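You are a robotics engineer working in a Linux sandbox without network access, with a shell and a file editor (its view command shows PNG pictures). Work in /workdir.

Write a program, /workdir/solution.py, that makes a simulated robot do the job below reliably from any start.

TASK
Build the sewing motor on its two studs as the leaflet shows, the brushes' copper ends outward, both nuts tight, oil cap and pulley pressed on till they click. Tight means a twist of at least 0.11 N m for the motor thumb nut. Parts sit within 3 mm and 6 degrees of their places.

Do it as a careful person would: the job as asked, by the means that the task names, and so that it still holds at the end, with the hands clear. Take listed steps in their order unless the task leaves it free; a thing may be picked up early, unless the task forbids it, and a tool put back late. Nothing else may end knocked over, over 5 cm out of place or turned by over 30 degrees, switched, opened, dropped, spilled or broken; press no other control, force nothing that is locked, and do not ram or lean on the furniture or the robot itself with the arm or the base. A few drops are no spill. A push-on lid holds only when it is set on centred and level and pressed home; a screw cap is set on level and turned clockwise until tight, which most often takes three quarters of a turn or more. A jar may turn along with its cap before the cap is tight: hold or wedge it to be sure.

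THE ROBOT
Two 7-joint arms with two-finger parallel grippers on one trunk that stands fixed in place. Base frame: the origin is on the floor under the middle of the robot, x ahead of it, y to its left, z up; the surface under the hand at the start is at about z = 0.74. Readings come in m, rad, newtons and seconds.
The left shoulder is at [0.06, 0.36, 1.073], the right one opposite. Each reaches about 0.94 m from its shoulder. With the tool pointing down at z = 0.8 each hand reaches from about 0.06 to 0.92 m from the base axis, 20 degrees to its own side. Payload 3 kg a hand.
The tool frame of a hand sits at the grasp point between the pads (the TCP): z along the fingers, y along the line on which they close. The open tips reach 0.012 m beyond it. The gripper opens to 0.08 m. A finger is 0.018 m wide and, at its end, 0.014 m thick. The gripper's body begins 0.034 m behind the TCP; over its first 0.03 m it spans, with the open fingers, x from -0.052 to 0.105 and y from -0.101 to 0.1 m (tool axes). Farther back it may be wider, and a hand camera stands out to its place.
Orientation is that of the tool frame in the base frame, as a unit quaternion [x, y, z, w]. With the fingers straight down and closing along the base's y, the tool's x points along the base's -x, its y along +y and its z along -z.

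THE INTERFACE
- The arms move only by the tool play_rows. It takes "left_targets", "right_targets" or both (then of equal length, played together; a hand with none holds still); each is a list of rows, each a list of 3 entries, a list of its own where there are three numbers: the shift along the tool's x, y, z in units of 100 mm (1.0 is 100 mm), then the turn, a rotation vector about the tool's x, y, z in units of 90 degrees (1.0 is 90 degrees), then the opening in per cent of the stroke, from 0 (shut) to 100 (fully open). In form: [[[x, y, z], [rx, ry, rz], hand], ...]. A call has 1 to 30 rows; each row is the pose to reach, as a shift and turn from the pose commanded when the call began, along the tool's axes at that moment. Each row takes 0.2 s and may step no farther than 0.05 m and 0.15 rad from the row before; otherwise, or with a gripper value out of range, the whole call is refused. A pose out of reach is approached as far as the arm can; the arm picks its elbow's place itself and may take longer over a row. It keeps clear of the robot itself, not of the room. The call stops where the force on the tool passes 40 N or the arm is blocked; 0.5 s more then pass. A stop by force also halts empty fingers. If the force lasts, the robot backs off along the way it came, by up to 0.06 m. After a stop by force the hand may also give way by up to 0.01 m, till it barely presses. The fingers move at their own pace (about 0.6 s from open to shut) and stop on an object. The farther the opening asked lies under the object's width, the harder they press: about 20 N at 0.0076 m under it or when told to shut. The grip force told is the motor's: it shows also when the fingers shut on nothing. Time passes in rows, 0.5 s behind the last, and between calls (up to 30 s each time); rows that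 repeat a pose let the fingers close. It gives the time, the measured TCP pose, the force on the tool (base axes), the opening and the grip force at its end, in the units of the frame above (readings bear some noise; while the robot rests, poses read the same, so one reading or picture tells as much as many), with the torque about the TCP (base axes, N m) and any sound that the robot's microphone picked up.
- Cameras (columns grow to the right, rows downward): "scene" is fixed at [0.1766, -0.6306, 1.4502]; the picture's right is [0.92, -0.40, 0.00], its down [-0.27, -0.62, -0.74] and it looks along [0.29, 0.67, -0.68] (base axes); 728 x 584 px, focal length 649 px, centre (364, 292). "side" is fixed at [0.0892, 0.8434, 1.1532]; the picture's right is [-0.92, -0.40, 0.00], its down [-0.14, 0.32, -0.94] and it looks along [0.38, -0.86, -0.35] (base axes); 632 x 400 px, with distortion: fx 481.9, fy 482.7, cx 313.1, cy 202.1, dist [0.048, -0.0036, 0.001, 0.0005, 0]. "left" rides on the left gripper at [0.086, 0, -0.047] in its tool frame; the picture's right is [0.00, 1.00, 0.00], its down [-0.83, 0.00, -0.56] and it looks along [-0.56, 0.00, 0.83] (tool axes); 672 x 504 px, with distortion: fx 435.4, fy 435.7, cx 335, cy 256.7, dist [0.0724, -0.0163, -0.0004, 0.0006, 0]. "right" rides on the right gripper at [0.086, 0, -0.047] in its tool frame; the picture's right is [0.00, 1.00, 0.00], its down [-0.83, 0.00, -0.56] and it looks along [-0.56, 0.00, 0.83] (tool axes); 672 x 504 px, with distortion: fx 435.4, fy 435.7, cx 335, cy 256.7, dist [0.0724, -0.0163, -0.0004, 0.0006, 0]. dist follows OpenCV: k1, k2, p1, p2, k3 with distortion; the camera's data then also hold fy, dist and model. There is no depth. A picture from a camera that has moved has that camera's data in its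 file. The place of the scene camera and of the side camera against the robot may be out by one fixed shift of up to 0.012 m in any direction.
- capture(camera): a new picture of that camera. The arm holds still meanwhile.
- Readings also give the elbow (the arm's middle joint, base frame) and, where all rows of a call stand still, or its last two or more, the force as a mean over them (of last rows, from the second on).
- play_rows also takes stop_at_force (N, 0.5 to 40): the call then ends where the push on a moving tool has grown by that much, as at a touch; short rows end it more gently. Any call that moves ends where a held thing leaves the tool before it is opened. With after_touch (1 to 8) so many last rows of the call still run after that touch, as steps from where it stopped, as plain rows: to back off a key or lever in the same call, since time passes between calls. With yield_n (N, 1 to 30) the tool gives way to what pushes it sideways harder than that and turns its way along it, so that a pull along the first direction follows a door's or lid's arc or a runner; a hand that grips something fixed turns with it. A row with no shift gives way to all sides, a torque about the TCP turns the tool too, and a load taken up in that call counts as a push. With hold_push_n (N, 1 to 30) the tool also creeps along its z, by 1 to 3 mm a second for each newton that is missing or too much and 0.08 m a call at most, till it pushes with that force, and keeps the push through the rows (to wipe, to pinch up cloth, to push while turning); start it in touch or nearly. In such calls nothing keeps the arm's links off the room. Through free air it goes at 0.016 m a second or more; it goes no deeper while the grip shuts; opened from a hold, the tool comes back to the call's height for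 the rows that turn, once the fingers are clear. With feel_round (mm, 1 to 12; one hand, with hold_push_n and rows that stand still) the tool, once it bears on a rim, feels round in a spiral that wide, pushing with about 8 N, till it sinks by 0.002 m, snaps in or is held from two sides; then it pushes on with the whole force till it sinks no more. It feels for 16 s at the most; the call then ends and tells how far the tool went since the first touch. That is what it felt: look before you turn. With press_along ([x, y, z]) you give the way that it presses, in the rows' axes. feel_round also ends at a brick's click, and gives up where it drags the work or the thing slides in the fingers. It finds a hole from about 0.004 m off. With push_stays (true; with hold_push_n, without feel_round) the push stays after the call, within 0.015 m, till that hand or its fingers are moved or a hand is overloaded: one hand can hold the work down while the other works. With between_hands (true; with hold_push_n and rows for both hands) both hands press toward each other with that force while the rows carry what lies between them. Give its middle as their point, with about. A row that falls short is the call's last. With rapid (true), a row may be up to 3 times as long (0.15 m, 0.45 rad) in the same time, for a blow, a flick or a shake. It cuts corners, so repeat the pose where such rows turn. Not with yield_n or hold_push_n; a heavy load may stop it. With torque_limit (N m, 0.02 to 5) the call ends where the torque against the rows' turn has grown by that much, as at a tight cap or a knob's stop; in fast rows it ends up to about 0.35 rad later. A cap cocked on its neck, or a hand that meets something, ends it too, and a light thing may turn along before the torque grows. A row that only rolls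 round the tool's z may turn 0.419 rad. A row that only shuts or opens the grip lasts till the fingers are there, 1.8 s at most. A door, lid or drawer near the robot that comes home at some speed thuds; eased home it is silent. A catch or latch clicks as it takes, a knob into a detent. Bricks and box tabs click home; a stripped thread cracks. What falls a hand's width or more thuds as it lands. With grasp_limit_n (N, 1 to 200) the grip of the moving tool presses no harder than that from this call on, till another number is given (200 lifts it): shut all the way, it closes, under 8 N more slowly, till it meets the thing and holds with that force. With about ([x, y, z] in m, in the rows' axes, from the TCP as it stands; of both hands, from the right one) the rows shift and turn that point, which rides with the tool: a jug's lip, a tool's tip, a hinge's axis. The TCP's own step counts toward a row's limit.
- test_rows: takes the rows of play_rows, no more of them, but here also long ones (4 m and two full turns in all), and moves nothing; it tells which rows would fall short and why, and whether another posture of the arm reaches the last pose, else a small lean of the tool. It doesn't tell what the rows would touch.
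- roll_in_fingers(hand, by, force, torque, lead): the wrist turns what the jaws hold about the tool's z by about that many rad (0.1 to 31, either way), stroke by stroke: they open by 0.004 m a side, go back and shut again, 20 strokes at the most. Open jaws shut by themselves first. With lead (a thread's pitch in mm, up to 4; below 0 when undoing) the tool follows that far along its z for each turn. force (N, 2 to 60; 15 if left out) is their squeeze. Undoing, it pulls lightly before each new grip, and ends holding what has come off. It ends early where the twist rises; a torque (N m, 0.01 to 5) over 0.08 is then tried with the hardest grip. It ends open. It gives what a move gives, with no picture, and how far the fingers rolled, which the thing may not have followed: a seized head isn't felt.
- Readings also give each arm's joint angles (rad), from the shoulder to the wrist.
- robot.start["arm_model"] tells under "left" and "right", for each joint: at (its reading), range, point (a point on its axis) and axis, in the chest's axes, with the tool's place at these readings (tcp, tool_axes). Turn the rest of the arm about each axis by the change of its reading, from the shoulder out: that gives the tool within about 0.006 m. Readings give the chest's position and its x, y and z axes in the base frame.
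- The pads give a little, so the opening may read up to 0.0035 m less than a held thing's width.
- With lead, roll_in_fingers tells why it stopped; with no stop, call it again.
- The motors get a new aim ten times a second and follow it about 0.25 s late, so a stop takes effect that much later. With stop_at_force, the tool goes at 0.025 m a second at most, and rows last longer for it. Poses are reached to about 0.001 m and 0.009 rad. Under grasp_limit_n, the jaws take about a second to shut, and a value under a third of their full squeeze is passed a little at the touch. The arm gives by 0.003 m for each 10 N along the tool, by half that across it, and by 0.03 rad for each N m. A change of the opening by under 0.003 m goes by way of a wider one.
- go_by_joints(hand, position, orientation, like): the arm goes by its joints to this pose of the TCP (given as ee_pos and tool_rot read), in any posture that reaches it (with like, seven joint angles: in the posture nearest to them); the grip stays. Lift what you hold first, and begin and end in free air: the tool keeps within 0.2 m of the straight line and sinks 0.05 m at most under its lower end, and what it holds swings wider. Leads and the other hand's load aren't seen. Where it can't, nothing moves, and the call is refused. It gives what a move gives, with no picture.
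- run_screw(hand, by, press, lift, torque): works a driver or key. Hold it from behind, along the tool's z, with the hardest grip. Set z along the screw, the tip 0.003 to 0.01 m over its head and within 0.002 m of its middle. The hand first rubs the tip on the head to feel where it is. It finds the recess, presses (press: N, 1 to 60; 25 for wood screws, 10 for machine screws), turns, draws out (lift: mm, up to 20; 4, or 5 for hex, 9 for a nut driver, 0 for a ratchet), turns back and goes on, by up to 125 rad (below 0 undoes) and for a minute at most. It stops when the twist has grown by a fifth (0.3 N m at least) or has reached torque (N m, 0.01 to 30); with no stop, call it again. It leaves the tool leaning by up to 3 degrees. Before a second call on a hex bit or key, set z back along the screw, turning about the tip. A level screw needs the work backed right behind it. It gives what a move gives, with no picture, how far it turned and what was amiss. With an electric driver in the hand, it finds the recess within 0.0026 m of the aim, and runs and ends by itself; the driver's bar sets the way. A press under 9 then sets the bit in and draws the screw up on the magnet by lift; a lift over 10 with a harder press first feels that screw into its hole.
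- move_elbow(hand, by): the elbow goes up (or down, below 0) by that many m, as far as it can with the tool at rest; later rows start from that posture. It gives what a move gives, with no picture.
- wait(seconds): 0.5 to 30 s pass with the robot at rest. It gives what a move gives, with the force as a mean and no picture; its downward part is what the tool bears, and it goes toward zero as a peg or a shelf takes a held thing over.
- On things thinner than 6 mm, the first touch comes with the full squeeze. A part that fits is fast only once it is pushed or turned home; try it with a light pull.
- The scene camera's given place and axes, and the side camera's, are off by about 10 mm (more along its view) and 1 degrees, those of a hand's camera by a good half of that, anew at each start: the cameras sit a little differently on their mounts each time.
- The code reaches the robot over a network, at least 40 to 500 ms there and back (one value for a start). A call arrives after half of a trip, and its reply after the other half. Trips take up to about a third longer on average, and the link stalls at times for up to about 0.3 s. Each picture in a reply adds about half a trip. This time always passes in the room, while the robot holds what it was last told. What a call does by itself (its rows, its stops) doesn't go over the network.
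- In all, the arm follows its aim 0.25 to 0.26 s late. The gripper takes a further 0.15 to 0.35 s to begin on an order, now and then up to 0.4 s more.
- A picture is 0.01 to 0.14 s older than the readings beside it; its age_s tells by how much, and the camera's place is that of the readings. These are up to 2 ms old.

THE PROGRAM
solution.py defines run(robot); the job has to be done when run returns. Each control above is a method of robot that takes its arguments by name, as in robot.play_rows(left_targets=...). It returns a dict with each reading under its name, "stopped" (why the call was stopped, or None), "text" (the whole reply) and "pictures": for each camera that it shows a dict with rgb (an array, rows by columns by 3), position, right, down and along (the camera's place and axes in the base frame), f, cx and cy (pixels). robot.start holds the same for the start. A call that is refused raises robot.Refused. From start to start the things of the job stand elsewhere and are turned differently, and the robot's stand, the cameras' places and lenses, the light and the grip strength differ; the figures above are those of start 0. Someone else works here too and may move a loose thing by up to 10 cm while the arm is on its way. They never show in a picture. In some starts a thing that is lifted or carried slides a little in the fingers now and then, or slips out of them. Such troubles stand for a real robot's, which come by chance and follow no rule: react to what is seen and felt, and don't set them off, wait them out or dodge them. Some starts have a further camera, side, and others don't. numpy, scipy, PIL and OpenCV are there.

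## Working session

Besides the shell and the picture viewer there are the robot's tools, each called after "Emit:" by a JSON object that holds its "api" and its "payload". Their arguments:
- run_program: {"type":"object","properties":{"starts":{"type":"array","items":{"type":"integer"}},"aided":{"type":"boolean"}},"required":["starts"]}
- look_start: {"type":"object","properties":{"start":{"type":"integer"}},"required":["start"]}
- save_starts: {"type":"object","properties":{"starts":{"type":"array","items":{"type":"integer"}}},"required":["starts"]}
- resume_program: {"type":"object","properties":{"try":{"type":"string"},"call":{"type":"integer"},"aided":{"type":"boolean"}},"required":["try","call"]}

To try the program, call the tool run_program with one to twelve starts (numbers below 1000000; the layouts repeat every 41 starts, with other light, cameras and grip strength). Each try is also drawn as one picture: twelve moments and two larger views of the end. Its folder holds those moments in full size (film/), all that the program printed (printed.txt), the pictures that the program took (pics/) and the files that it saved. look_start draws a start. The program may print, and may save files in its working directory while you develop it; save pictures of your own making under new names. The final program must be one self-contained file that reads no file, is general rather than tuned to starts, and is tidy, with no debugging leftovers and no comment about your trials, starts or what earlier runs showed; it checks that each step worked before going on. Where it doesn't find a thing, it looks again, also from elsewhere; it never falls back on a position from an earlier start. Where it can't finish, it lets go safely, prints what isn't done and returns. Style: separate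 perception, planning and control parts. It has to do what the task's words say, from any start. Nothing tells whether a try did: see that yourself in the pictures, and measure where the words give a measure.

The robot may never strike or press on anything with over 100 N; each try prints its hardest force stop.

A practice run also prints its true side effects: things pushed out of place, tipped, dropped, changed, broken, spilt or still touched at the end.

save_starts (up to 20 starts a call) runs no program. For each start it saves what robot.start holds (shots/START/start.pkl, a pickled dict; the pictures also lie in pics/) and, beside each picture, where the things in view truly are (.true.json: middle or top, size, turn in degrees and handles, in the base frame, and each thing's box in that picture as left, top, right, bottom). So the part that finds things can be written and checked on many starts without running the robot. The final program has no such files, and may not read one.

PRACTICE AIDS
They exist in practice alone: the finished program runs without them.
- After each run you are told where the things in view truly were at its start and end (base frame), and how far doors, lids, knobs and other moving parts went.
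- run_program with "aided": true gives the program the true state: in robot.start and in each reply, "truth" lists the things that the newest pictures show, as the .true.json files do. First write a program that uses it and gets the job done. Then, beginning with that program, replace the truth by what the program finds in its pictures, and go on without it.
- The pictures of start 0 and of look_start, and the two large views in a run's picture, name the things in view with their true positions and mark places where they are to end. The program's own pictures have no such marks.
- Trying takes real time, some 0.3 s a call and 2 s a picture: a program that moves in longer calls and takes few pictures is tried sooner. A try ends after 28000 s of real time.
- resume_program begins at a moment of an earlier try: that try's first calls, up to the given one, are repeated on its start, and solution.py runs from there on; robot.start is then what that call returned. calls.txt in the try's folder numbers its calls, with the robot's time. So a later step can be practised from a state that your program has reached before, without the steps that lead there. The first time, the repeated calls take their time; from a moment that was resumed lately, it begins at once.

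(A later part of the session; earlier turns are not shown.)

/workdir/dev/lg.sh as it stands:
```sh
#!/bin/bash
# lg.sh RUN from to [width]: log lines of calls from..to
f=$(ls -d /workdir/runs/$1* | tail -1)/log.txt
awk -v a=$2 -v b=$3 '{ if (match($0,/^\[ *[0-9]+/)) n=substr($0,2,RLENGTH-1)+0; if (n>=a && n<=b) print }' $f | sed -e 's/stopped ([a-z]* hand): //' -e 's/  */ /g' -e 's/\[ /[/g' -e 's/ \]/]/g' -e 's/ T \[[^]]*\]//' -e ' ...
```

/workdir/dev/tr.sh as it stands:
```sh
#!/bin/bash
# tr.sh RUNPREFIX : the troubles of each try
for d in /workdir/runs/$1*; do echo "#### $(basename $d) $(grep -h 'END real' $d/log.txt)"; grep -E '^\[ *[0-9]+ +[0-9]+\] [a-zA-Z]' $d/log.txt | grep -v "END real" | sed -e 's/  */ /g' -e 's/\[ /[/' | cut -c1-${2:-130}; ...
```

Emit:
{"api": "run_program", "payload": {"starts": [246,247,248,251,252,257,258,263,269,274,283,285], "aided": true}}

```text
start 246: the program ran to its end; ended at 1469 s after 874 calls; force stops 0; side effects: none; picture: runs/038_start246/film.png
truly, at the start (base frame, m): lower end shield middle [0.434, 0.063, 0.825], turned 60.0 degrees; bearing bush middle [0.33, 0.176, 0.759], turned 177.0 degrees; felt oil wick middle [0.38, 0.226, 0.761], turned -90.0 degrees; bearing bush middle [0.493, -0.333, 0.759], turned 28.0 degrees; felt oil wick middle [0.38, -0.146, 0.761], turned -90.0 degrees; brush plate middle [0.414, 0.423, 0.76], turned -178.0 degrees; carbon brush middle [0.574, 0.054, 0.758], turned -53.0 degrees; carbon brush middle [0.586, 0.289, 0.758], turned 24.0 degrees; field stack middle [0.341, 0.341, 0.776], turned 170.0 degrees; armature middle [0.467, 0.315, 0.769], turned 1.0 degrees; cooling fan middle [0.46, -0.085, 0.762], turned -90.0 degrees; thrust washer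 middle [0.46, -0.155, 0.763], turned -90.0 degrees; upper end shield middle [0.309, -0.237, 0.761], turned 90.0 degrees; stud sleeve middle [0.38, -0.21, 0.761], turned -90.0 degrees; stud sleeve middle [0.38, -0.27, 0.761], turned -90.0 degrees; oil cap middle [0.323, -0.142, 0.757], turned -38.0 degrees
truly, at the end (base frame, m): lower end shield middle [0.434, 0.064, 0.825], turned 60.0 degrees; brush plate middle [0.435, 0.064, 0.802], turned -120.0 degrees; carbon brush middle [0.421, 0.071, 0.803], turned 60.0 degrees; field stack middle [0.435, 0.064, 0.834], turned -120.0 degrees; cooling fan middle [0.435, 0.063, 0.861], turned -75.0 degrees; upper end shield middle [0.435, 0.064, 0.864], turned -120.0 degrees; stud sleeve middle [0.422, 0.041, 0.882], turned -62.0 degrees; stud sleeve middle [0.447, 0.087, 0.882], turned -65.0 degrees; oil cap middle [0.435, 0.064, 0.882], turned 70.0 degrees; motor thumb nut middle [0.421, 0.041, 0.894], turned -170.0 degrees; motor thumb nut middle [0.447, 0.087, 0.894], turned 162.0 degrees; belt pulley middle [0.435, 0.064, 0.897], turned 61.0 degrees; folded blue shorts middle [0.42, -0.672, 0.763], turned -90.0 degrees; folded red t-shirt middle [0.415, 0.75, 0.771], turned -89.0 degrees; folded blue shorts middle [0.406, -0.68, 0.747], turned -91.0 degrees; folded red t-shirt middle [0.425, 0.755, 0.75], turned -91.0 degrees
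[ 870 1467] The motor is built.

start 247: the program ran to its end; ended at 1322 s after 951 calls; force stops 1, the hardest at 40 N; side effects: none; picture: runs/038_start247/film.png
truly, at the start (base frame, m): lower end shield middle [0.615, 0.039, 0.825], turned -105.0 degrees; bearing bush middle [0.435, 0.208, 0.759], turned 88.0 degrees; felt oil wick middle [0.48, 0.226, 0.761], turned -90.0 degrees; bearing bush middle [0.541, 0.133, 0.759], turned 129.0 degrees; felt oil wick middle [0.48, -0.146, 0.761], turned -90.0 degrees; brush plate middle [0.575, 0.381, 0.76], turned 105.0 degrees; carbon brush middle [0.696, 0.088, 0.758], turned -107.0 degrees; carbon brush middle [0.553, 0.201, 0.758], turned 12.0 degrees; field stack middle [0.465, 0.415, 0.776], turned 162.0 degrees; armature middle [0.48, 0.171, 0.769], turned -111.0 degrees; cooling fan middle [0.56, -0.085, 0.762], turned -90.0 degrees; thrust washer middle [0.56, -0.155, 0.763], turned -90.0 degrees; upper end shield middle [0.65, -0.18, 0.764], turned -168.0 degrees; stud sleeve middle [0.48, -0.21, 0.761], turned -90.0 degrees; stud sleeve middle [0.48, -0.27, 0.761], turned -90.0 degrees; oil cap middle [0.455, 0.1, 0.757], turned -1.0 degrees
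truly, at the end (base frame, m): lower end shield middle [0.614, 0.041, 0.825], turned -106.0 degrees; brush plate middle [0.614, 0.041, 0.802], turned 74.0 degrees; carbon brush middle [0.598, 0.046, 0.803], turned 74.0 degrees; field stack middle [0.615, 0.041, 0.834], turned 74.0 degrees; cooling fan middle [0.615, 0.04, 0.861], turned -105.0 degrees; upper end shield middle [0.615, 0.041, 0.864], turned -106.0 degrees; stud sleeve middle [0.608, 0.015, 0.882], turned -69.0 degrees; stud sleeve middle [0.622, 0.066, 0.882], turned -68.0 degrees; oil cap middle [0.615, 0.041, 0.882], turned -137.0 degrees; motor thumb nut middle [0.622, 0.066, 0.894], turned 28.0 degrees; motor thumb nut middle [0.607, 0.015, 0.894], turned -71.0 degrees; belt pulley middle [0.615, 0.04, 0.897], turned -90.0 degrees; folded blue shorts middle [0.52, -0.672, 0.763], turned -90.0 degrees; folded red t-shirt middle [0.515, 0.751, 0.771], turned -89.0 degrees; folded blue shorts middle [0.506, -0.68, 0.747], turned -91.0 degrees; folded red t-shirt middle [0.525, 0.755, 0.75], turned -91.0 degrees
[ 947 1322] The motor is built.

start 248: the program ran to its end; ended at 1027 s after 752 calls; force stops 0; side effects: none; picture: runs/038_start248/film.png
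truly, at the start (base frame, m): lower end shield middle [0.53, 0.034, 0.825], turned -87.0 degrees; bearing bush middle [0.242, -0.029, 0.747], turned 160.0 degrees; felt oil wick middle [0.33, 0.176, 0.761], turned -90.0 degrees; bearing bush middle [0.332, -0.044, 0.759], turned 73.0 degrees; felt oil wick middle [0.33, -0.196, 0.761], turned -90.0 degrees; brush plate middle [0.334, 0.037, 0.76], turned 54.0 degrees; carbon brush middle [0.404, 0.105, 0.758], turned 34.0 degrees; carbon brush middle [0.441, 0.061, 0.758], turned 46.0 degrees; field stack middle [0.545, 0.274, 0.776], turned 18.0 degrees; armature middle [0.384, 0.225, 0.769], turned -111.0 degrees; cooling fan middle [0.41, -0.135, 0.762], turned -90.0 degrees; thrust washer middle [0.41, -0.205, 0.763], turned -90.0 degrees; upper end shield middle [0.595, -0.343, 0.76], turned 85.0 degrees; stud sleeve middle [0.33, -0.26, 0.761], turned -90.0 degrees; stud sleeve middle [0.33, -0.32, 0.761], turned -90.0 degrees; oil cap middle [0.329, -0.393, 0.757], turned 8.0 degrees
truly, at the end (base frame, m): lower end shield middle [0.53, 0.034, 0.825], turned -86.0 degrees; brush plate middle [0.53, 0.034, 0.802], turned 93.0 degrees; field stack middle [0.53, 0.034, 0.834], turned -86.0 degrees; armature middle [0.529, 0.034, 0.84], turned 87.0 degrees; upper end shield middle [0.53, 0.034, 0.864], turned 94.0 degrees; stud sleeve middle [0.529, 0.061, 0.882], turned 154.0 degrees; stud sleeve middle [0.586, -0.013, 0.746], turned 78.0 degrees; oil cap middle [0.53, 0.034, 0.882], turned -109.0 degrees; motor thumb nut middle [0.368, -0.242, 0.759], turned 6.0 degrees; motor thumb nut middle [0.526, -0.354, 0.759], turned 76.0 degrees; belt pulley middle [0.318, -0.113, 0.76], turned -85.0 degrees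; folded red t-shirt middle [0.365, 0.7, 0.771], turned -89.0 degrees; folded blue shorts middle [0.37, -0.722, 0.763], turned -90.0 degrees; folded red t-shirt middle [0.375, 0.704, 0.75], turned -91.0 degrees; folded blue shorts middle [0.356, -0.731, 0.747], turned -91.0 degrees
[ 748 1026] Not done: the second sleeve isn't fitted; the first nut isn't fitted; the second nut isn't fitted; the pulley isn't fitted

start 251: the program ran to its end; ended at 1614 s after 1193 calls; force stops 0; side effects: none; picture: runs/038_start251/film.png
truly, at the start (base frame, m): lower end shield middle [0.416, 0.08, 0.825], turned 29.0 degrees; bearing bush middle [0.513, 0.303, 0.759], turned 23.0 degrees; felt oil wick middle [0.33, 0.276, 0.761], turned -90.0 degrees; bearing bush middle [0.454, -0.017, 0.759], turned -23.0 degrees; felt oil wick middle [0.33, -0.096, 0.761], turned -90.0 degrees; brush plate middle [0.259, 0.426, 0.757], turned 23.0 degrees; carbon brush middle [0.506, 0.335, 0.758], turned -57.0 degrees; carbon brush middle [0.362, 0.473, 0.758], turned -46.0 degrees; field stack middle [0.255, 0.162, 0.773], turned 155.0 degrees; armature middle [0.474, 0.442, 0.769], turned 146.0 degrees; cooling fan middle [0.41, -0.035, 0.762], turned -90.0 degrees; thrust washer middle [0.41, -0.105, 0.763], turned -90.0 degrees; upper end shield middle [0.419, -0.196, 0.764], turned -90.0 degrees; stud sleeve middle [0.33, -0.16, 0.761], turned -90.0 degrees; stud sleeve middle [0.33, -0.22, 0.761], turned -90.0 degrees; oil cap middle [0.365, -0.305, 0.757], turned 106.0 degrees
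truly, at the end (base frame, m): lower end shield middle [0.416, 0.081, 0.825], turned 28.0 degrees; brush plate middle [0.417, 0.081, 0.802], turned -152.0 degrees; carbon brush middle [0.409, 0.096, 0.803], turned 28.0 degrees; field stack middle [0.417, 0.08, 0.834], turned -152.0 degrees; armature middle [0.417, 0.08, 0.84], turned 141.0 degrees; cooling fan middle [0.417, 0.08, 0.861], turned -96.0 degrees; upper end shield middle [0.417, 0.08, 0.864], turned -152.0 degrees; stud sleeve middle [0.393, 0.068, 0.882], turned -63.0 degrees; stud sleeve middle [0.44, 0.093, 0.882], turned -70.0 degrees; oil cap middle [0.417, 0.08, 0.882], turned -166.0 degrees; motor thumb nut middle [0.393, 0.068, 0.894], turned -21.0 degrees; motor thumb nut middle [0.44, 0.093, 0.894], turned 8.0 degrees; belt pulley middle [0.417, 0.08, 0.897], turned -72.0 degrees; folded blue shorts middle [0.37, -0.622, 0.763], turned -90.0 degrees; folded blue shorts middle [0.356, -0.631, 0.747], turned -91.0 degrees; folded red t-shirt middle [0.365, 0.8, 0.771], turned -89.0 degrees
[1189 1614] The motor is built.

start 252: the program ran to its end; ended at 1757 s after 1108 calls; force stops 0; side effects: none; picture: runs/038_start252/film.png
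truly, at the start (base frame, m): lower end shield middle [0.521, 0.036, 0.825], turned -14.0 degrees; bearing bush middle [0.448, 0.275, 0.759], turned 151.0 degrees; felt oil wick middle [0.38, 0.176, 0.761], turned -90.0 degrees; bearing bush middle [0.365, -0.355, 0.759], turned 150.0 degrees; felt oil wick middle [0.38, -0.196, 0.761], turned -90.0 degrees; brush plate middle [0.386, 0.339, 0.76], turned 176.0 degrees; carbon brush middle [0.527, 0.302, 0.758], turned -4.0 degrees; carbon brush middle [0.321, 0.252, 0.758], turned -37.0 degrees; field stack middle [0.567, 0.173, 0.776], turned -84.0 degrees; armature middle [0.362, -0.026, 0.769], turned 170.0 degrees; cooling fan middle [0.46, -0.135, 0.762], turned -90.0 degrees; thrust washer middle [0.46, -0.205, 0.763], turned -90.0 degrees; upper end shield middle [0.517, -0.315, 0.764], turned 46.0 degrees; stud sleeve middle [0.38, -0.26, 0.761], turned -90.0 degrees; stud sleeve middle [0.38, -0.32, 0.761], turned -90.0 degrees; oil cap middle [0.314, -0.212, 0.754], turned 16.0 degrees
truly, at the end (base frame, m): lower end shield middle [0.521, 0.037, 0.825], turned -14.0 degrees; felt oil wick middle [0.521, 0.037, 0.787], turned -60.0 degrees; brush plate middle [0.52, 0.037, 0.802], turned 166.0 degrees; carbon brush middle [0.524, 0.053, 0.803], turned -14.0 degrees; field stack middle [0.521, 0.038, 0.834], turned -13.0 degrees; cooling fan middle [0.521, 0.037, 0.861], turned -156.0 degrees; upper end shield middle [0.521, 0.037, 0.864], turned 167.0 degrees; stud sleeve middle [0.546, 0.031, 0.882], turned -68.0 degrees; stud sleeve middle [0.495, 0.043, 0.882], turned -53.0 degrees; oil cap middle [0.521, 0.037, 0.882], turned -75.0 degrees; motor thumb nut middle [0.495, 0.043, 0.894], turned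 115.0 degrees; motor thumb nut middle [0.546, 0.031, 0.894], turned -86.0 degrees; belt pulley middle [0.521, 0.037, 0.897], turned -22.0 degrees; folded red t-shirt middle [0.415, 0.7, 0.771], turned -89.0 degrees; folded red t-shirt middle [0.425, 0.705, 0.75], turned -91.0 degrees; folded blue shorts middle [0.42, -0.722, 0.763], turned -90.0 degrees
[1104 1755] The motor is built.

start 257: the program ran to its end; ended at 1501 s after 892 calls; force stops 0; side effects: none; picture: runs/038_start257/film.png
truly, at the start (base frame, m): lower end shield middle [0.612, -0.281, 0.825], turned 3.0 degrees; bearing bush middle [0.411, 0.258, 0.759], turned 159.0 degrees; felt oil wick middle [0.38, 0.176, 0.761], turned -90.0 degrees; bearing bush middle [0.5, 0.071, 0.759], turned 150.0 degrees; felt oil wick middle [0.38, -0.196, 0.761], turned -90.0 degrees; brush plate middle [0.582, -0.029, 0.76], turned -79.0 degrees; carbon brush middle [0.301, 0.223, 0.746], turned -28.0 degrees; carbon brush middle [0.542, 0.294, 0.758], turned 144.0 degrees; field stack middle [0.411, 0.363, 0.776], turned -25.0 degrees; armature middle [0.349, 0.038, 0.769], turned -52.0 degrees; cooling fan middle [0.46, -0.135, 0.762], turned -90.0 degrees; thrust washer middle [0.46, -0.205, 0.763], turned -90.0 degrees; upper end shield middle [0.444, -0.398, 0.76], turned 97.0 degrees; stud sleeve middle [0.38, -0.26, 0.761], turned -90.0 degrees; stud sleeve middle [0.38, -0.32, 0.761], turned -90.0 degrees; oil cap middle [0.511, -0.225, 0.757], turned -91.0 degrees
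truly, at the end (base frame, m): lower end shield middle [0.614, -0.279, 0.825], turned 4.0 degrees; brush plate middle [0.614, -0.279, 0.802], turned -176.0 degrees; field stack middle [0.613, -0.279, 0.834], turned -176.0 degrees; cooling fan middle [0.614, -0.279, 0.861], turned -116.0 degrees; upper end shield middle [0.613, -0.279, 0.864], turned -176.0 degrees; stud sleeve middle [0.64, -0.277, 0.882], turned -83.0 degrees; oil cap middle [0.614, -0.279, 0.882], turned -57.0 degrees; motor thumb nut middle [0.587, -0.281, 0.894], turned 164.0 degrees; motor thumb nut middle [0.64, -0.277, 0.894], turned 80.0 degrees; belt pulley middle [0.614, -0.279, 0.897], turned 87.0 degrees; folded red t-shirt middle [0.415, 0.7, 0.771], turned -89.0 degrees; folded blue shorts middle [0.42, -0.722, 0.763], turned -90.0 degrees; folded red t-shirt middle [0.425, 0.704, 0.75], turned -91.0 degrees; folded blue shorts middle [0.406, -0.731, 0.747], turned -91.0 degrees
[ 888 1500] The motor is built.

start 258: the program ran to its end; ended at 2400 s after 1800 calls; force stops 0; side effects: none; picture: runs/038_start258/film.png
truly, at the start (base frame, m): lower end shield middle [0.478, -0.023, 0.825], turned -156.0 degrees; bearing bush middle [0.258, 0.063, 0.747], turned -55.0 degrees; felt oil wick middle [0.33, 0.126, 0.761], turned -90.0 degrees; bearing bush middle [0.365, -0.319, 0.759], turned -99.0 degrees; felt oil wick middle [0.33, -0.246, 0.761], turned -90.0 degrees; brush plate middle [0.261, 0.158, 0.758], turned -11.0 degrees; carbon brush middle [0.366, 0.283, 0.758], turned -126.0 degrees; carbon brush middle [0.281, 0.33, 0.758], turned -53.0 degrees; field stack middle [0.532, 0.099, 0.776], turned -37.0 degrees; armature middle [0.336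, -0.019, 0.769], turned -175.0 degrees; cooling fan middle [0.41, -0.185, 0.762], turned -90.0 degrees; thrust washer middle [0.41, -0.255, 0.763], turned -90.0 degrees; upper end shield middle [0.482, -0.247, 0.764], turned -164.0 degrees; stud sleeve middle [0.33, -0.31, 0.761], turned -90.0 degrees; stud sleeve middle [0.33, -0.37, 0.761], turned -90.0 degrees; oil cap middle [0.246, -0.328, 0.745], turned -160.0 degrees
truly, at the end (base frame, m): lower end shield middle [0.493, -0.008, 0.825], turned -153.0 degrees; brush plate middle [0.492, -0.008, 0.802], turned 27.0 degrees; carbon brush middle [0.484, 0.008, 0.803], turned 27.0 degrees; field stack middle [0.492, -0.008, 0.834], turned 27.0 degrees; armature middle [0.493, -0.008, 0.84], turned -13.0 degrees; cooling fan middle [0.493, -0.007, 0.861], turned -126.0 degrees; upper end shield middle [0.492, -0.007, 0.864], turned -153.0 degrees; stud sleeve middle [0.469, -0.02, 0.882], turned -67.0 degrees; stud sleeve middle [0.516, 0.004, 0.882], turned -73.0 degrees; oil cap middle [0.492, -0.007, 0.882], turned 169.0 degrees; motor thumb nut middle [0.517, 0.004, 0.896], turned -136.0 degrees; motor thumb nut middle [0.482, -0.209, 0.759], turned -107.0 degrees; belt pulley middle [0.352, -0.081, 0.76], turned -177.0 degrees; folded red t-shirt middle [0.365, 0.65, 0.771], turned -89.0 degrees; folded blue shorts middle [0.37, -0.772, 0.763], turned -90.0 degrees; folded red t-shirt middle [0.375, 0.655, 0.75], turned -91.0 degrees
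[1796 2398] Not done: the lower wick doesn't seem to be home; the first nut isn't fitted; the second nut isn't fitted; the pulley isn't fitted

start 263: the program ran to its end; ended at 1417 s after 912 calls; force stops 0; side effects: none; picture: runs/038_start263/film.png
truly, at the start (base frame, m): lower end shield middle [0.464, -0.065, 0.825], turned 24.0 degrees; bearing bush middle [0.645, -0.041, 0.759], turned -145.0 degrees; felt oil wick middle [0.48, 0.126, 0.761], turned -90.0 degrees; bearing bush middle [0.618, 0.035, 0.759], turned -29.0 degrees; felt oil wick middle [0.48, -0.246, 0.761], turned -90.0 degrees; brush plate middle [0.521, 0.33, 0.76], turned -24.0 degrees; carbon brush middle [0.694, 0.092, 0.758], turned 68.0 degrees; carbon brush middle [0.563, 0.162, 0.758], turned 147.0 degrees; field stack middle [0.692, 0.255, 0.776], turned 61.0 degrees; armature middle [0.636, -0.107, 0.769], turned 121.0 degrees; cooling fan middle [0.56, -0.185, 0.762], turned -90.0 degrees; thrust washer middle [0.56, -0.255, 0.763], turned -90.0 degrees; upper end shield middle [0.641, -0.23, 0.764], turned 41.0 degrees; stud sleeve middle [0.48, -0.31, 0.761], turned -90.0 degrees; stud sleeve middle [0.48, -0.37, 0.761], turned -90.0 degrees; oil cap middle [0.707, -0.068, 0.757], turned 65.0 degrees
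truly, at the end (base frame, m): lower end shield middle [0.464, -0.065, 0.825], turned 24.0 degrees; felt oil wick middle [0.464, -0.065, 0.787], turned -64.0 degrees; brush plate middle [0.464, -0.064, 0.802], turned 24.0 degrees; carbon brush middle [0.458, -0.049, 0.803], turned 24.0 degrees; field stack middle [0.465, -0.065, 0.834], turned 25.0 degrees; armature middle [0.465, -0.065, 0.84], turned -111.0 degrees; cooling fan middle [0.465, -0.065, 0.861], turned -66.0 degrees; upper end shield middle [0.465, -0.065, 0.864], turned 24.0 degrees; stud sleeve middle [0.44, -0.076, 0.882], turned -67.0 degrees; stud sleeve middle [0.488, -0.054, 0.882], turned -45.0 degrees; oil cap middle [0.465, -0.065, 0.882], turned 119.0 degrees; motor thumb nut middle [0.44, -0.076, 0.894], turned 23.0 degrees; motor thumb nut middle [0.488, -0.054, 0.894], turned -22.0 degrees; belt pulley middle [0.465, -0.065, 0.897], turned -108.0 degrees; folded red t-shirt middle [0.515, 0.65, 0.771], turned -89.0 degrees; folded blue shorts middle [0.52, -0.772, 0.763], turned -90.0 degrees
[ 908 1416] The motor is built.

start 269: the program ran to its end; ended at 1659 s after 948 calls; force stops 0; side effects: none; picture: runs/038_start269/film.png
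truly, at the start (base frame, m): lower end shield middle [0.48, 0.068, 0.825], turned -154.0 degrees; bearing bush middle [0.594, 0.285, 0.759], turned 80.0 degrees; felt oil wick middle [0.43, 0.226, 0.761], turned -90.0 degrees; bearing bush middle [0.335, -0.161, 0.747], turned 120.0 degrees; felt oil wick middle [0.43, -0.146, 0.761], turned -90.0 degrees; brush plate middle [0.611, 0.359, 0.76], turned -164.0 degrees; carbon brush middle [0.624, 0.301, 0.758], turned -2.0 degrees; carbon brush middle [0.63, 0.263, 0.758], turned -141.0 degrees; field stack middle [0.404, 0.355, 0.776], turned -175.0 degrees; armature middle [0.633, 0.031, 0.769], turned 85.0 degrees; cooling fan middle [0.51, -0.085, 0.762], turned -90.0 degrees; thrust washer middle [0.51, -0.155, 0.763], turned -90.0 degrees; upper end shield middle [0.36, -0.072, 0.762], turned 92.0 degrees; stud sleeve middle [0.43, -0.21, 0.761], turned -90.0 degrees; stud sleeve middle [0.43, -0.27, 0.761], turned -90.0 degrees; oil cap middle [0.431, -0.366, 0.754], turned -125.0 degrees
truly, at the end (base frame, m): lower end shield middle [0.484, 0.071, 0.825], turned -153.0 degrees; brush plate middle [0.484, 0.071, 0.802], turned -153.0 degrees; field stack middle [0.484, 0.071, 0.834], turned -153.0 degrees; armature middle [0.485, 0.07, 0.84], turned 96.0 degrees; cooling fan middle [0.485, 0.07, 0.861], turned -92.0 degrees; upper end shield middle [0.484, 0.071, 0.864], turned -153.0 degrees; stud sleeve middle [0.461, 0.059, 0.882], turned -60.0 degrees; stud sleeve middle [0.507, 0.082, 0.882], turned -56.0 degrees; oil cap middle [0.484, 0.071, 0.882], turned -3.0 degrees; motor thumb nut middle [0.461, 0.059, 0.894], turned -135.0 degrees; motor thumb nut middle [0.508, 0.082, 0.894], turned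 147.0 degrees; belt pulley middle [0.485, 0.07, 0.897], turned 115.0 degrees; folded blue shorts middle [0.47, -0.672, 0.763], turned -90.0 degrees; folded red t-shirt middle [0.465, 0.75, 0.771], turned -89.0 degrees; folded blue shorts middle [0.456, -0.681, 0.747], turned -91.0 degrees; folded red t-shirt middle [0.475, 0.754, 0.75], turned -91.0 degrees
[ 944 1657] The motor is built.

start 274: the program ran to its end; ended at 1577 s after 897 calls; force stops 0; side effects: none; picture: runs/038_start274/film.png
truly, at the start (base frame, m): lower end shield middle [0.715, -0.049, 0.825], turned -99.0 degrees; bearing bush middle [0.538, 0.129, 0.759], turned -114.0 degrees; felt oil wick middle [0.58, 0.126, 0.761], turned -90.0 degrees; bearing bush middle [0.7, -0.414, 0.759], turned -173.0 degrees; felt oil wick middle [0.58, -0.246, 0.761], turned -90.0 degrees; brush plate middle [0.649, 0.114, 0.76], turned -100.0 degrees; carbon brush middle [0.678, 0.297, 0.758], turned -90.0 degrees; carbon brush middle [0.81, 0.155, 0.758], turned -134.0 degrees; field stack middle [0.549, 0.223, 0.776], turned 39.0 degrees; armature middle [0.632, 0.282, 0.769], turned -122.0 degrees; cooling fan middle [0.66, -0.185, 0.762], turned -90.0 degrees; thrust washer middle [0.66, -0.255, 0.763], turned -90.0 degrees; upper end shield middle [0.579, -0.125, 0.764], turned 1.0 degrees; stud sleeve middle [0.58, -0.31, 0.761], turned -90.0 degrees; stud sleeve middle [0.58, -0.37, 0.761], turned -90.0 degrees; oil cap middle [0.524, -0.293, 0.757], turned 82.0 degrees
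truly, at the end (base frame, m): lower end shield middle [0.716, -0.049, 0.825], turned -99.0 degrees; brush plate middle [0.716, -0.048, 0.802], turned -99.0 degrees; carbon brush middle [0.7, -0.045, 0.803], turned 81.0 degrees; field stack middle [0.716, -0.048, 0.834], turned 81.0 degrees; cooling fan middle [0.716, -0.048, 0.861], turned -66.0 degrees; upper end shield middle [0.716, -0.048, 0.864], turned 81.0 degrees; stud sleeve middle [0.712, -0.075, 0.882], turned -66.0 degrees; stud sleeve middle [0.72, -0.022, 0.882], turned -60.0 degrees; oil cap middle [0.716, -0.048, 0.882], turned -19.0 degrees; motor thumb nut middle [0.712, -0.075, 0.894], turned 70.0 degrees; motor thumb nut middle [0.72, -0.022, 0.894], turned 67.0 degrees; belt pulley middle [0.716, -0.048, 0.897], turned -44.0 degrees; folded red t-shirt middle [0.615, 0.65, 0.771], turned -89.0 degrees
[ 893 1575] The motor is built.

start 283: the program ran to its end; ended at 1530 s after 964 calls; force stops 0; side effects: mo sleeve is still touched; picture: runs/038_start283/film.png
truly, at the start (base frame, m): lower end shield middle [0.279, 0.117, 0.825], turned 83.0 degrees; bearing bush middle [0.367, 0.394, 0.759], turned -93.0 degrees; felt oil wick middle [0.33, 0.326, 0.761], turned -90.0 degrees; bearing bush middle [0.236, 0.321, 0.747], turned -1.0 degrees; felt oil wick middle [0.33, -0.046, 0.761], turned -90.0 degrees; brush plate middle [0.407, 0.332, 0.76], turned -13.0 degrees; carbon brush middle [0.248, 0.35, 0.746], turned -39.0 degrees; carbon brush middle [0.515, 0.374, 0.758], turned 177.0 degrees; field stack middle [0.524, 0.119, 0.776], turned -100.0 degrees; armature middle [0.396, 0.505, 0.769], turned 9.0 degrees; cooling fan middle [0.41, 0.015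, 0.762], turned -90.0 degrees; thrust washer middle [0.41, -0.055, 0.763], turned -90.0 degrees; upper end shield middle [0.515, -0.036, 0.764], turned 31.0 degrees; stud sleeve middle [0.33, -0.11, 0.761], turned -90.0 degrees; stud sleeve middle [0.33, -0.17, 0.761], turned -90.0 degrees; oil cap middle [0.578, -0.212, 0.757], turned -42.0 degrees
truly, at the end (base frame, m): lower end shield middle [0.279, 0.117, 0.825], turned 83.0 degrees; brush plate middle [0.279, 0.118, 0.802], turned 83.0 degrees; carbon brush middle [0.262, 0.12, 0.803], turned 82.0 degrees; field stack middle [0.279, 0.118, 0.834], turned -96.0 degrees; armature middle [0.279, 0.117, 0.84], turned -171.0 degrees; cooling fan middle [0.279, 0.117, 0.861], turned -82.0 degrees; upper end shield middle [0.279, 0.117, 0.864], turned 83.0 degrees; stud sleeve middle [0.282, 0.143, 0.882], turned -53.0 degrees; oil cap middle [0.279, 0.117, 0.882], turned 116.0 degrees; motor thumb nut middle [0.437, 0.113, 0.759], turned -158.0 degrees; motor thumb nut middle [0.498, -0.207, 0.759], turned -90.0 degrees; belt pulley middle [0.253, -0.181, 0.748], turned -167.0 degrees; folded blue shorts middle [0.37, -0.572, 0.763], turned -90.0 degrees; folded blue shorts middle [0.356, -0.58, 0.747], turned -91.0 degrees; folded red t-shirt middle [0.365, 0.85, 0.771], turned -89.0 degrees; folded red t-shirt middle [0.375, 0.855, 0.75], turned -91.0 degrees
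[ 960 1528] Not done: the second sleeve isn't fitted; the first nut isn't fitted; the second nut isn't fitted; the pulley isn't fitted

start 285: the program ran to its end; ended at 1697 s after 1031 calls; force stops 0; side effects: none; picture: runs/038_start285/film.png
truly, at the start (base frame, m): lower end shield middle [0.47, 0.036, 0.825], turned 93.0 degrees; bearing bush middle [0.582, 0.047, 0.759], turned -91.0 degrees; felt oil wick middle [0.38, 0.226, 0.761], turned -90.0 degrees; bearing bush middle [0.376, 0.264, 0.759], turned 166.0 degrees; felt oil wick middle [0.38, -0.146, 0.761], turned -90.0 degrees; brush plate middle [0.312, -0.005, 0.757], turned -94.0 degrees; carbon brush middle [0.476, 0.292, 0.758], turned -142.0 degrees; carbon brush middle [0.314, 0.208, 0.746], turned 5.0 degrees; field stack middle [0.537, 0.147, 0.776], turned -76.0 degrees; armature middle [0.383, 0.063, 0.769], turned 144.0 degrees; cooling fan middle [0.46, -0.085, 0.762], turned -90.0 degrees; thrust washer middle [0.46, -0.155, 0.763], turned -90.0 degrees; upper end shield middle [0.544, -0.289, 0.764], turned -135.0 degrees; stud sleeve middle [0.38, -0.21, 0.761], turned -90.0 degrees; stud sleeve middle [0.38, -0.27, 0.761], turned -90.0 degrees; oil cap middle [0.484, -0.382, 0.745], turned 116.0 degrees
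truly, at the end (base frame, m): lower end shield middle [0.471, 0.036, 0.825], turned 93.0 degrees; brush plate middle [0.471, 0.036, 0.802], turned 93.0 degrees; field stack middle [0.472, 0.036, 0.834], turned -87.0 degrees; upper end shield middle [0.471, 0.036, 0.864], turned -87.0 degrees; stud sleeve middle [0.473, 0.01, 0.882], turned -75.0 degrees; stud sleeve middle [0.47, 0.062, 0.882], turned -52.0 degrees; oil cap middle [0.471, 0.036, 0.882], turned 180.0 degrees; motor thumb nut middle [0.47, 0.063, 0.894], turned -106.0 degrees; motor thumb nut middle [0.473, 0.01, 0.894], turned -173.0 degrees; belt pulley middle [0.472, 0.036, 0.897], turned 10.0 degrees; folded blue shorts middle [0.42, -0.672, 0.763], turned -90.0 degrees; folded red t-shirt middle [0.415, 0.75, 0.771], turned -89.0 degrees; folded blue shorts middle [0.406, -0.681, 0.747], turned -91.0 degrees; folded red t-shirt middle [0.425, 0.754, 0.75], turned -91.0 degrees
[1027 1695] The motor is built.
```

```bash
cd /workdir; bash dev/tr.sh 038 160 | grep -v REFUSED
```

```text
#### 038_start246 [ 870 1467] END real 2034 cpu 54
[870 1467] The motor is built.
#### 038_start247 [ 947 1322] END real 1958 cpu 51
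[261 344] second brush: the carbon brush slipped out
[456 574] upper shield: the upper shield slipped out
[506 633] upper bush: the bearing bush slipped out
[947 1322] The motor is built.
#### 038_start248 [ 748 1026] END real 1195 cpu 53
[613 827] first sleeve: the first sleeve has slid in the fingers
[617 833] first sleeve: the stud sleeve slipped out
[643 870] first sleeve: the stud sleeve slipped out
[650 883] first sleeve: the first sleeve isn't in its place
[689 948] first sleeve: the first sleeve has slid in the fingers
[730 1002] second sleeve: no way to take the stud sleeve
[734 1008] second sleeve: no way to take the stud sleeve
[737 1011] second sleeve: no way to take the stud sleeve
[740 1014] second sleeve: no way to take the stud sleeve
[743 1017] second sleeve: no way to take the stud sleeve
[746 1020] second sleeve: no way to take the stud sleeve
[748 1026] Not done: the second sleeve isn't fitted; the first nut isn't fitted; the second nut isn't fitted; the pulley isn't fitted
#### 038_start251 [1189 1614] END real 2496 cpu 70
[415 534] armature: the left arm didn't get there (out of reach)
[443 568] armature: the left arm didn't get there (out of reach)
[640 777] upper shield: the upper shield didn't go in
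[1032 1331] the left arm didn't get there (out of reach)
[1189 1614] The motor is built.
#### 038_start252 [1104 1755] END real 2421 cpu 58
[178 285] the right arm didn't get there (out of reach)
[344 521] armature: the armature slipped out
[422 636] fan: the fan has slid in the fingers
[456 680] fan: the fan has slid in the fingers
[495 730] fan: the fan has slid in the fingers
[964 1470] second nut: the second nut has slid in the fingers
[1104 1755] The motor is built.
#### 038_start257 [ 888 1500] END real 2139 cpu 63
[541 838] upper wick: the upper wick has slid in the fingers
[888 1500] The motor is built.
#### 038_start258 [1796 2398] END real 3681 cpu 73
[314 491] first brush: the first brush has slid in the fingers
[536 804] fan: the fan has slid in the fingers
[717 1022] the left arm didn't get there (out of reach)
[717 1022] no clear way for the left arm
[911 1365] first nut: the right arm refused a move: row 2 steps farther than a row can; nothing moved
[1047 1522] first nut: the first nut didn't go in
[1190 1692] first nut: the first nut didn't go in
[1331 1856] first nut: the first nut didn't go in
[1472 2020] first nut: the first nut didn't go in
[1635 2207] first nut: the first nut didn't go in
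[1782 2379] first nut: the first nut didn't go in
[1796 2398] Not done: the lower wick doesn't seem to be home; the first nut isn't fitted; the second nut isn't fitted; the pulley isn't fitted
#### 038_start263 [ 908 1416] END real 1938 cpu 52
[255 385] second brush: the carbon brush slipped out
[265 400] second brush: the second brush isn't in its place
[908 1416] The motor is built.
#### 038_start269 [ 944 1657] END real 2562 cpu 55
[437 710] fan: the fan didn't go in
[944 1657] The motor is built.
#### 038_start274 [ 893 1575] END real 2212 cpu 66
[338 566] armature: the armature slipped out
[345 579] armature: the armature isn't in its place
[893 1575] The motor is built.
#### 038_start283 [ 960 1528] END real 1631 cpu 75
[91 171] lower bush: the left arm didn't get there (out of reach)
[196 340] brush plate: the brush plate slipped out
[262 452] first brush: no clear way for the left arm
[329 555] second brush: the fingers didn't get round the carbon brush
[387 629] second brush: the right arm didn't get there (out of reach)
[843 1326] second sleeve: the stud sleeve slipped out
[850 1340] second sleeve: the second sleeve isn't in its place
[959 1524] second sleeve: it isn't to be found
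[960 1528] Not done: the second sleeve isn't fitted; the first nut isn't fitted; the second nut isn't fitted; the pulley isn't fitted
#### 038_start285 [1027 1695] END real 2350 cpu 60
[219 349] first brush: the first brush has slid in the fingers
[518 799] fan: the fan has slid in the fingers
[1027 1695] The motor is built.
```

```bash
cd /workdir; export OMP_NUM_THREADS=1 OPENBLAS_NUM_THREADS=1; bash dev/lg.sh 038_start248 595 738 170; python dev/lk.py 038_start248 613 642 737
```

```text
[599 808] seated oil cap at [529.6 34.7 130.8] tilt 0 yaw 93 m0.73 truth-[0.4 -0.7 -0.8] tilt0 off [-0.7 0.9 0.8]
[599 808] == first sleeve real 983
[599 808] plan left stud sleeve lean 0 head 60 c1.4 open+14 
[603 814] resight stud sleeve at [329.7 -320.4 9.] tilt 0 yaw 0 m0.61 truth-[0.3 0.4 0.] tilt0 moved [0.1 -0.5 -0.]
[609 821] gripped w10.8 in hand [-0.1 0. 14.3] vs [-0.1 0.4 14.6] m0.52 grip 41.9 truth-[0.6 0.3 -0.3] tilt0
[613 827] load m0.64 w10.8 SLID [-2.2 0.1 2.2] 1.9 deg truth-[-0. 2.6 1.6] tilt0
[613 827] first sleeve: the first sleeve has slid in the fingers
[613 827] > set_down
[617 833] first sleeve: the stud sleeve slipped out
[617 833] > look_near
[621 839] refresh 1 views: missing [] new ['stud sleeve at [341.3 43.8 5.] tilt 0 yaw 5 m0.78 truth-[-0.3 0.2 0.] tilt0']
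[621 839] == first sleeve real 1015
[621 839] > examine stud sleeve at [341.3 43.8 5.] tilt 0 yaw 5 m0.78 truth-[-0.3 0.2 0.] tilt0 []
[627 848] identify 2 stud sleeve at [341.5 44. 5.] tilt 0 yaw -0 m0.75 truth-[-0.5 0. 0.] tilt0 moved [0.2 0.2 0.]
[627 848] plan left stud sleeve lean 0 head -45 c0.2 open+14 
[631 852] resight stud sleeve at [341.4 44. 4.9] tilt 0 yaw -0 m0.58 truth-[-0.4 0. 0.1] tilt0 moved [-0.1 -0. -0.]
[639 862] gripped w11.0 in hand [0.2 -0. 14.4] vs [0.2 0.3 15.2] m0.41 grip 41.8 truth-[0.4 -0.2 -0.7] tilt0
[642 868] . go_by_joints z188.4 F [-0.3 -0.2 0.5] the held thing left the tool; the commanded pose is now the measured one heard: thud
[643 870] first sleeve: the stud sleeve slipped out
[647 876] seated stud sleeve at [528.4 60.1 131.] tilt 0 yaw 94 m0.05 truth-[57.6 -73.1 -137.] tilt90 off [0. -0.1 1.1]
[650 883] seated stud sleeve at [528.5 60.9 130.6] tilt 0 yaw 93 m0.04 truth-[57.5 -73.9 -136.6] tilt90 off [-0. 0.4 0.6]
[650 883] first sleeve: the first sleeve isn't in its place
[650 883] > look_near
[653 888] refresh 1 views: missing ['stud sleeve'] new []
[656 892] refresh 2 views: missing [] new ['stud sleeve at [585.8 -13.3 -6.2] tilt 90 yaw 172 m0.44 truth-[0.2 0.3 0.2] tilt90']
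[661 902] refresh 3 views: missing [] new ['stud sleeve at [586.6 -13.6 -5.1] tilt 99 yaw -34 m0.49 truth-[-0.6 0.6 -0.9] tilt90']
[661 902] == first sleeve real 1072
[661 902] > examine stud sleeve at [586.6 -13.6 -5.1] tilt 99 yaw -34 m0.49 truth-[-0.6 0.6 -0.9] tilt90 []
[669 916] identify 2 stud sleeve at [586. -13.3 -6.2] tilt 90 yaw 172 m0.42 truth-[-0. 0.3 0.2] tilt90 moved [-0.6 0.3 -1.1]
[672 921] identify 3 stud sleeve at [586.2 -13.2 -6.2] tilt 90 yaw -15 m0.45 truth-[-0.2 0.2 0.2] tilt90 moved [-0.4 0.4 -1.1]
[672 921] plan left stud sleeve lean -0 head -15 c1.1 open+14 
[678 933] resight stud sleeve at [330. -260. 8.9] tilt 0 yaw -1 m0.62 truth-[0. -0. 0.1] tilt0 moved [0.4 0. -0.]
[684 941] gripped w11.0 in hand [-0. 0. 14.5] vs [-0. -0.2 14.9] m0.48 grip 42.4 truth-[0.1 0.2 -0.3] tilt0
[689 948] load m0.62 w11.0 SLID [-2.1 0.1 2.] 1.7 deg truth-[0.1 1.6 1.3] tilt0
[689 948] first sleeve: the first sleeve has slid in the fingers
[689 948] > set_down
[693 952] load m0.62 w11.0 truth-[0.5 2. 0.9] tilt2
[693 952] > let_go
[695 956] . z15.3 F [0.4 -0.1 -0.8] stopped in row 8 (left hand): FORCE; lies on the row's line, as far along as th
[697 959] == first sleeve real 1123
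[697 959] > examine stud sleeve at [341.7 41. 5.] tilt 0 yaw 105 m0.00 truth-[1.3 3. 0.] tilt0 []
[704 969] identify 2 stud sleeve at [342.6 44.2 5.] tilt 0 yaw 0 m0.76 truth-[0.4 -0.2 0.] tilt0 moved [0.9 3.1 0.]
[704 969] plan left stud sleeve lean 0 head -45 c0.2 open+14 
[708 973] resight stud sleeve at [342.5 44.5 4.9] tilt 0 yaw 0 m0.60 truth-[0.5 -0.5 0.1] tilt0 moved [-0.1 0.3 -0.]
[715 982] gripped w10.9 in hand [-0.1 -0. 14.7] vs [-0.1 0.3 15.2] m0.47 grip 41.8 truth-[0.2 0.2 -0.5] tilt0
[720 990] load m0.49 w10.9 truth-[-0.6 -0.5 -0.2] tilt0
[720 990] miss(tool) [-0.1 0.1] z187.9 pose-aim [0. 0. 0.1] base [530.4 34.] 93.69 m0.57 F [-0.2 -0.02 -0.09]
[722 993] pushed True in 1 short -0.4 F [-0.4 -0.3 -0.4]
[724 994] load m0.50 w10.9 truth-[-0.1 0.4 -0.9] tilt0
[724 994] miss(tool) [-0.4 -0.4] z163.6 pose-aim [0.2 0.4 0.1] base [530.4 33.7] 93.73 m0.51 F [-0.03 0.18 -0.02]
[725 996] pushed True in 1 short 0.3 F [-0.8 0.1 4.]
[730 1002] seated stud sleeve at [528.4 60.2 130.] tilt 2 yaw 94 m0.53 truth-[0.6 0.8 0.] tilt0 off [-0. 0. 0.]
[730 1002] == second sleeve real 1171
[730 1002] second sleeve: no way to take the stud sleeve
[730 1002] > look_near
[734 1008] refresh 1 views: missing [] new []
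[734 1008] == second sleeve real 1177
[734 1008] second sleeve: no way to take the stud sleeve
[734 1008] > look_near
[737 1011] refresh 1 views: missing [] new []
[737 1011] == second sleeve real 1180
[737 1011] second sleeve: no way to take the stud sleeve
[737 1011] > look_nearTraceback (most recent call last):
  File "/workdir/dev/lk.py", line 20, in <module>
    v=look(sys.argv[1],int(a.rstrip('o'))); im=draw(v,items(v)) if a.endswith('o') else raw(v)
  File "/workdir/dev/lk.py", line 8, in look
    d=undump('%s/looks/%04d.pkl'%(rdir(r),n)); v=View.__new__(View); v.__dict__.update(d['f']); v.rgb=cv2.imdecode(d['png'],1); v.mask_fingers()
  File "<string>", line 29, in undump
FileNotFoundError: [Errno 2] No such file or directory: '/workdir/runs/038_start248/looks/0642.pkl'
```

```bash
cd /workdir; bash dev/lg.sh 038_start283 822 880 170; bash dev/lg.sh 038_start283 880 970 170 | tail -32
```

```text
[822 1297] . z148.2 F [1.3 -2.1 -1.] stopped in row 5 (right hand): FORCE; lies on the row's line, as far along as t
[824 1299] pushed True in 17 short 1.4 F [-2.4 -6.2 5.2]
[829 1306] seated stud sleeve at [282.4 143.9 129.4] tilt 1 yaw 83 m0.46 truth-[-0.4 -0.9 0.6] tilt0 off [-0. -0.1 -0.6]
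[829 1306] == second sleeve real 1408
[829 1306] plan right stud sleeve lean 0 head -120 c1.1 open+14 
[834 1312] resight stud sleeve at [330. -109.6 8.9] tilt 0 yaw 1 m0.69 truth-[0. -0.4 0.1] tilt0 moved [-0.3 0.4 -0.]
[840 1321] gripped w10.9 in hand [-0.1 -0. 14.9] vs [-0.1 -0.3 15.3] m0.54 grip 42.1 truth-[0.3 -0.6 -0.4] tilt0
[842 1325] . go_by_joints z189.2 F [-0.6 0.9 1.1] the held thing left the tool; the commanded pose is now the measured one heard: thud, thud, thud, thud
[843 1326] second sleeve: the stud sleeve slipped out
[847 1333] seated stud sleeve at [275.7 91. 130.4] tilt 0 yaw 83 m0.05 truth-[6.3 52. -0.4] tilt0 off [0. -0. 0.5]
[850 1340] seated stud sleeve at [274.8 91.1 130.2] tilt 1 yaw 83 m0.05 truth-[7.2 51.9 -0.2] tilt0 off [-0. -0.1 0.2]
[850 1340] second sleeve: the second sleeve isn't in its place
[850 1340] > look_near
[853 1347] resight None moved 
[853 1347] refresh 1 views: missing ['stud sleeve'] new []
[856 1356] resight None moved 
[856 1356] resight None moved 
[856 1356] refresh 2 views: missing ['stud sleeve'] new []
[859 1362] resight None moved 
[859 1362] resight None moved 
[859 1362] refresh 3 views: missing ['stud sleeve'] new []
[859 1362] > examine_look_alikes
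[859 1362] > look_everywhere
[934 1484] > look_everywhere
[959 1524] resight None moved 
[959 1524] resight None moved 
[959 1524] resight None moved 
[959 1524] resight None moved 
[959 1524] refresh 8 views: missing ['stud sleeve'] new []
[959 1524] second sleeve: it isn't to be found
[960 1528] Not done: the second sleeve isn't fitted; the first nut isn't fitted; the second nut isn't fitted; the pulley isn't fitted
[960 1528] END real 1631 cpu 75
[964 1528] true stud sleeve [-225.8 187.2 -607.] tilt 0 yaw 152
[964 1528] true folded blue shorts [-682. -165.2 -5.] tilt 0 yaw -174
[964 1528] true belt pulley [-299.2 -12.7 -4.] tilt 0 yaw 110
[964 1528] true folded red t-shirt [743.9 -3. -2.] tilt 0 yaw -174
[964 1528] true motor thumb nut [15.7 -158.1 7.] tilt 0 yaw 119
[964 1528] true motor thumb nut [-294.1 -259. 7.] tilt 0 yaw -173
[964 1528] true folded blue shorts [-672.3 -178.1 11.] tilt 0 yaw -173
[964 1528] true folded red t-shirt [737.7 6.3 19.] tilt 0 yaw -172
[964 1528] true bearing bush [-0.3 -0.9 32.] tilt 0 yaw 27
[964 1528] true felt oil wick [-0.3 -0.9 35.] tilt 0 yaw -135
[964 1528] true brush plate [0.7 -0.7 50.] tilt 0 yaw 0
[964 1528] true carbon brush [-0.3 -17. 51.] tilt 0 yaw -180
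[964 1528] true carbon brush [0.5 16.4 51.] tilt 0 yaw -1
[964 1528] true lower end shield [-0.3 -0.9 73.] tilt 0 yaw 0
[964 1528] true field stack [0.7 -0.7 82.] tilt 0 yaw -179
[964 1528] true armature [-0.3 -0.9 88.] tilt 0 yaw 106
[964 1528] true cooling fan [-0.3 -0.9 109.] tilt 0 yaw -165
[964 1528] true upper end shield [-0.3 -0.9 112.] tilt 0 yaw 0
[964 1528] true thrust washer [-0.3 -0.9 116.] tilt 0 yaw -150
[964 1528] true bearing bush [-0.3 -0.9 125.] tilt 0 yaw -89
[964 1528] true felt oil wick [-0.3 -0.9 128.] tilt 0 yaw 179
[964 1528] true stud sleeve [25.9 -0.6 130.] tilt 0 yaw -136
[964 1528] true oil cap [-0.3 -0.9 130.] tilt 0 yaw 33
```

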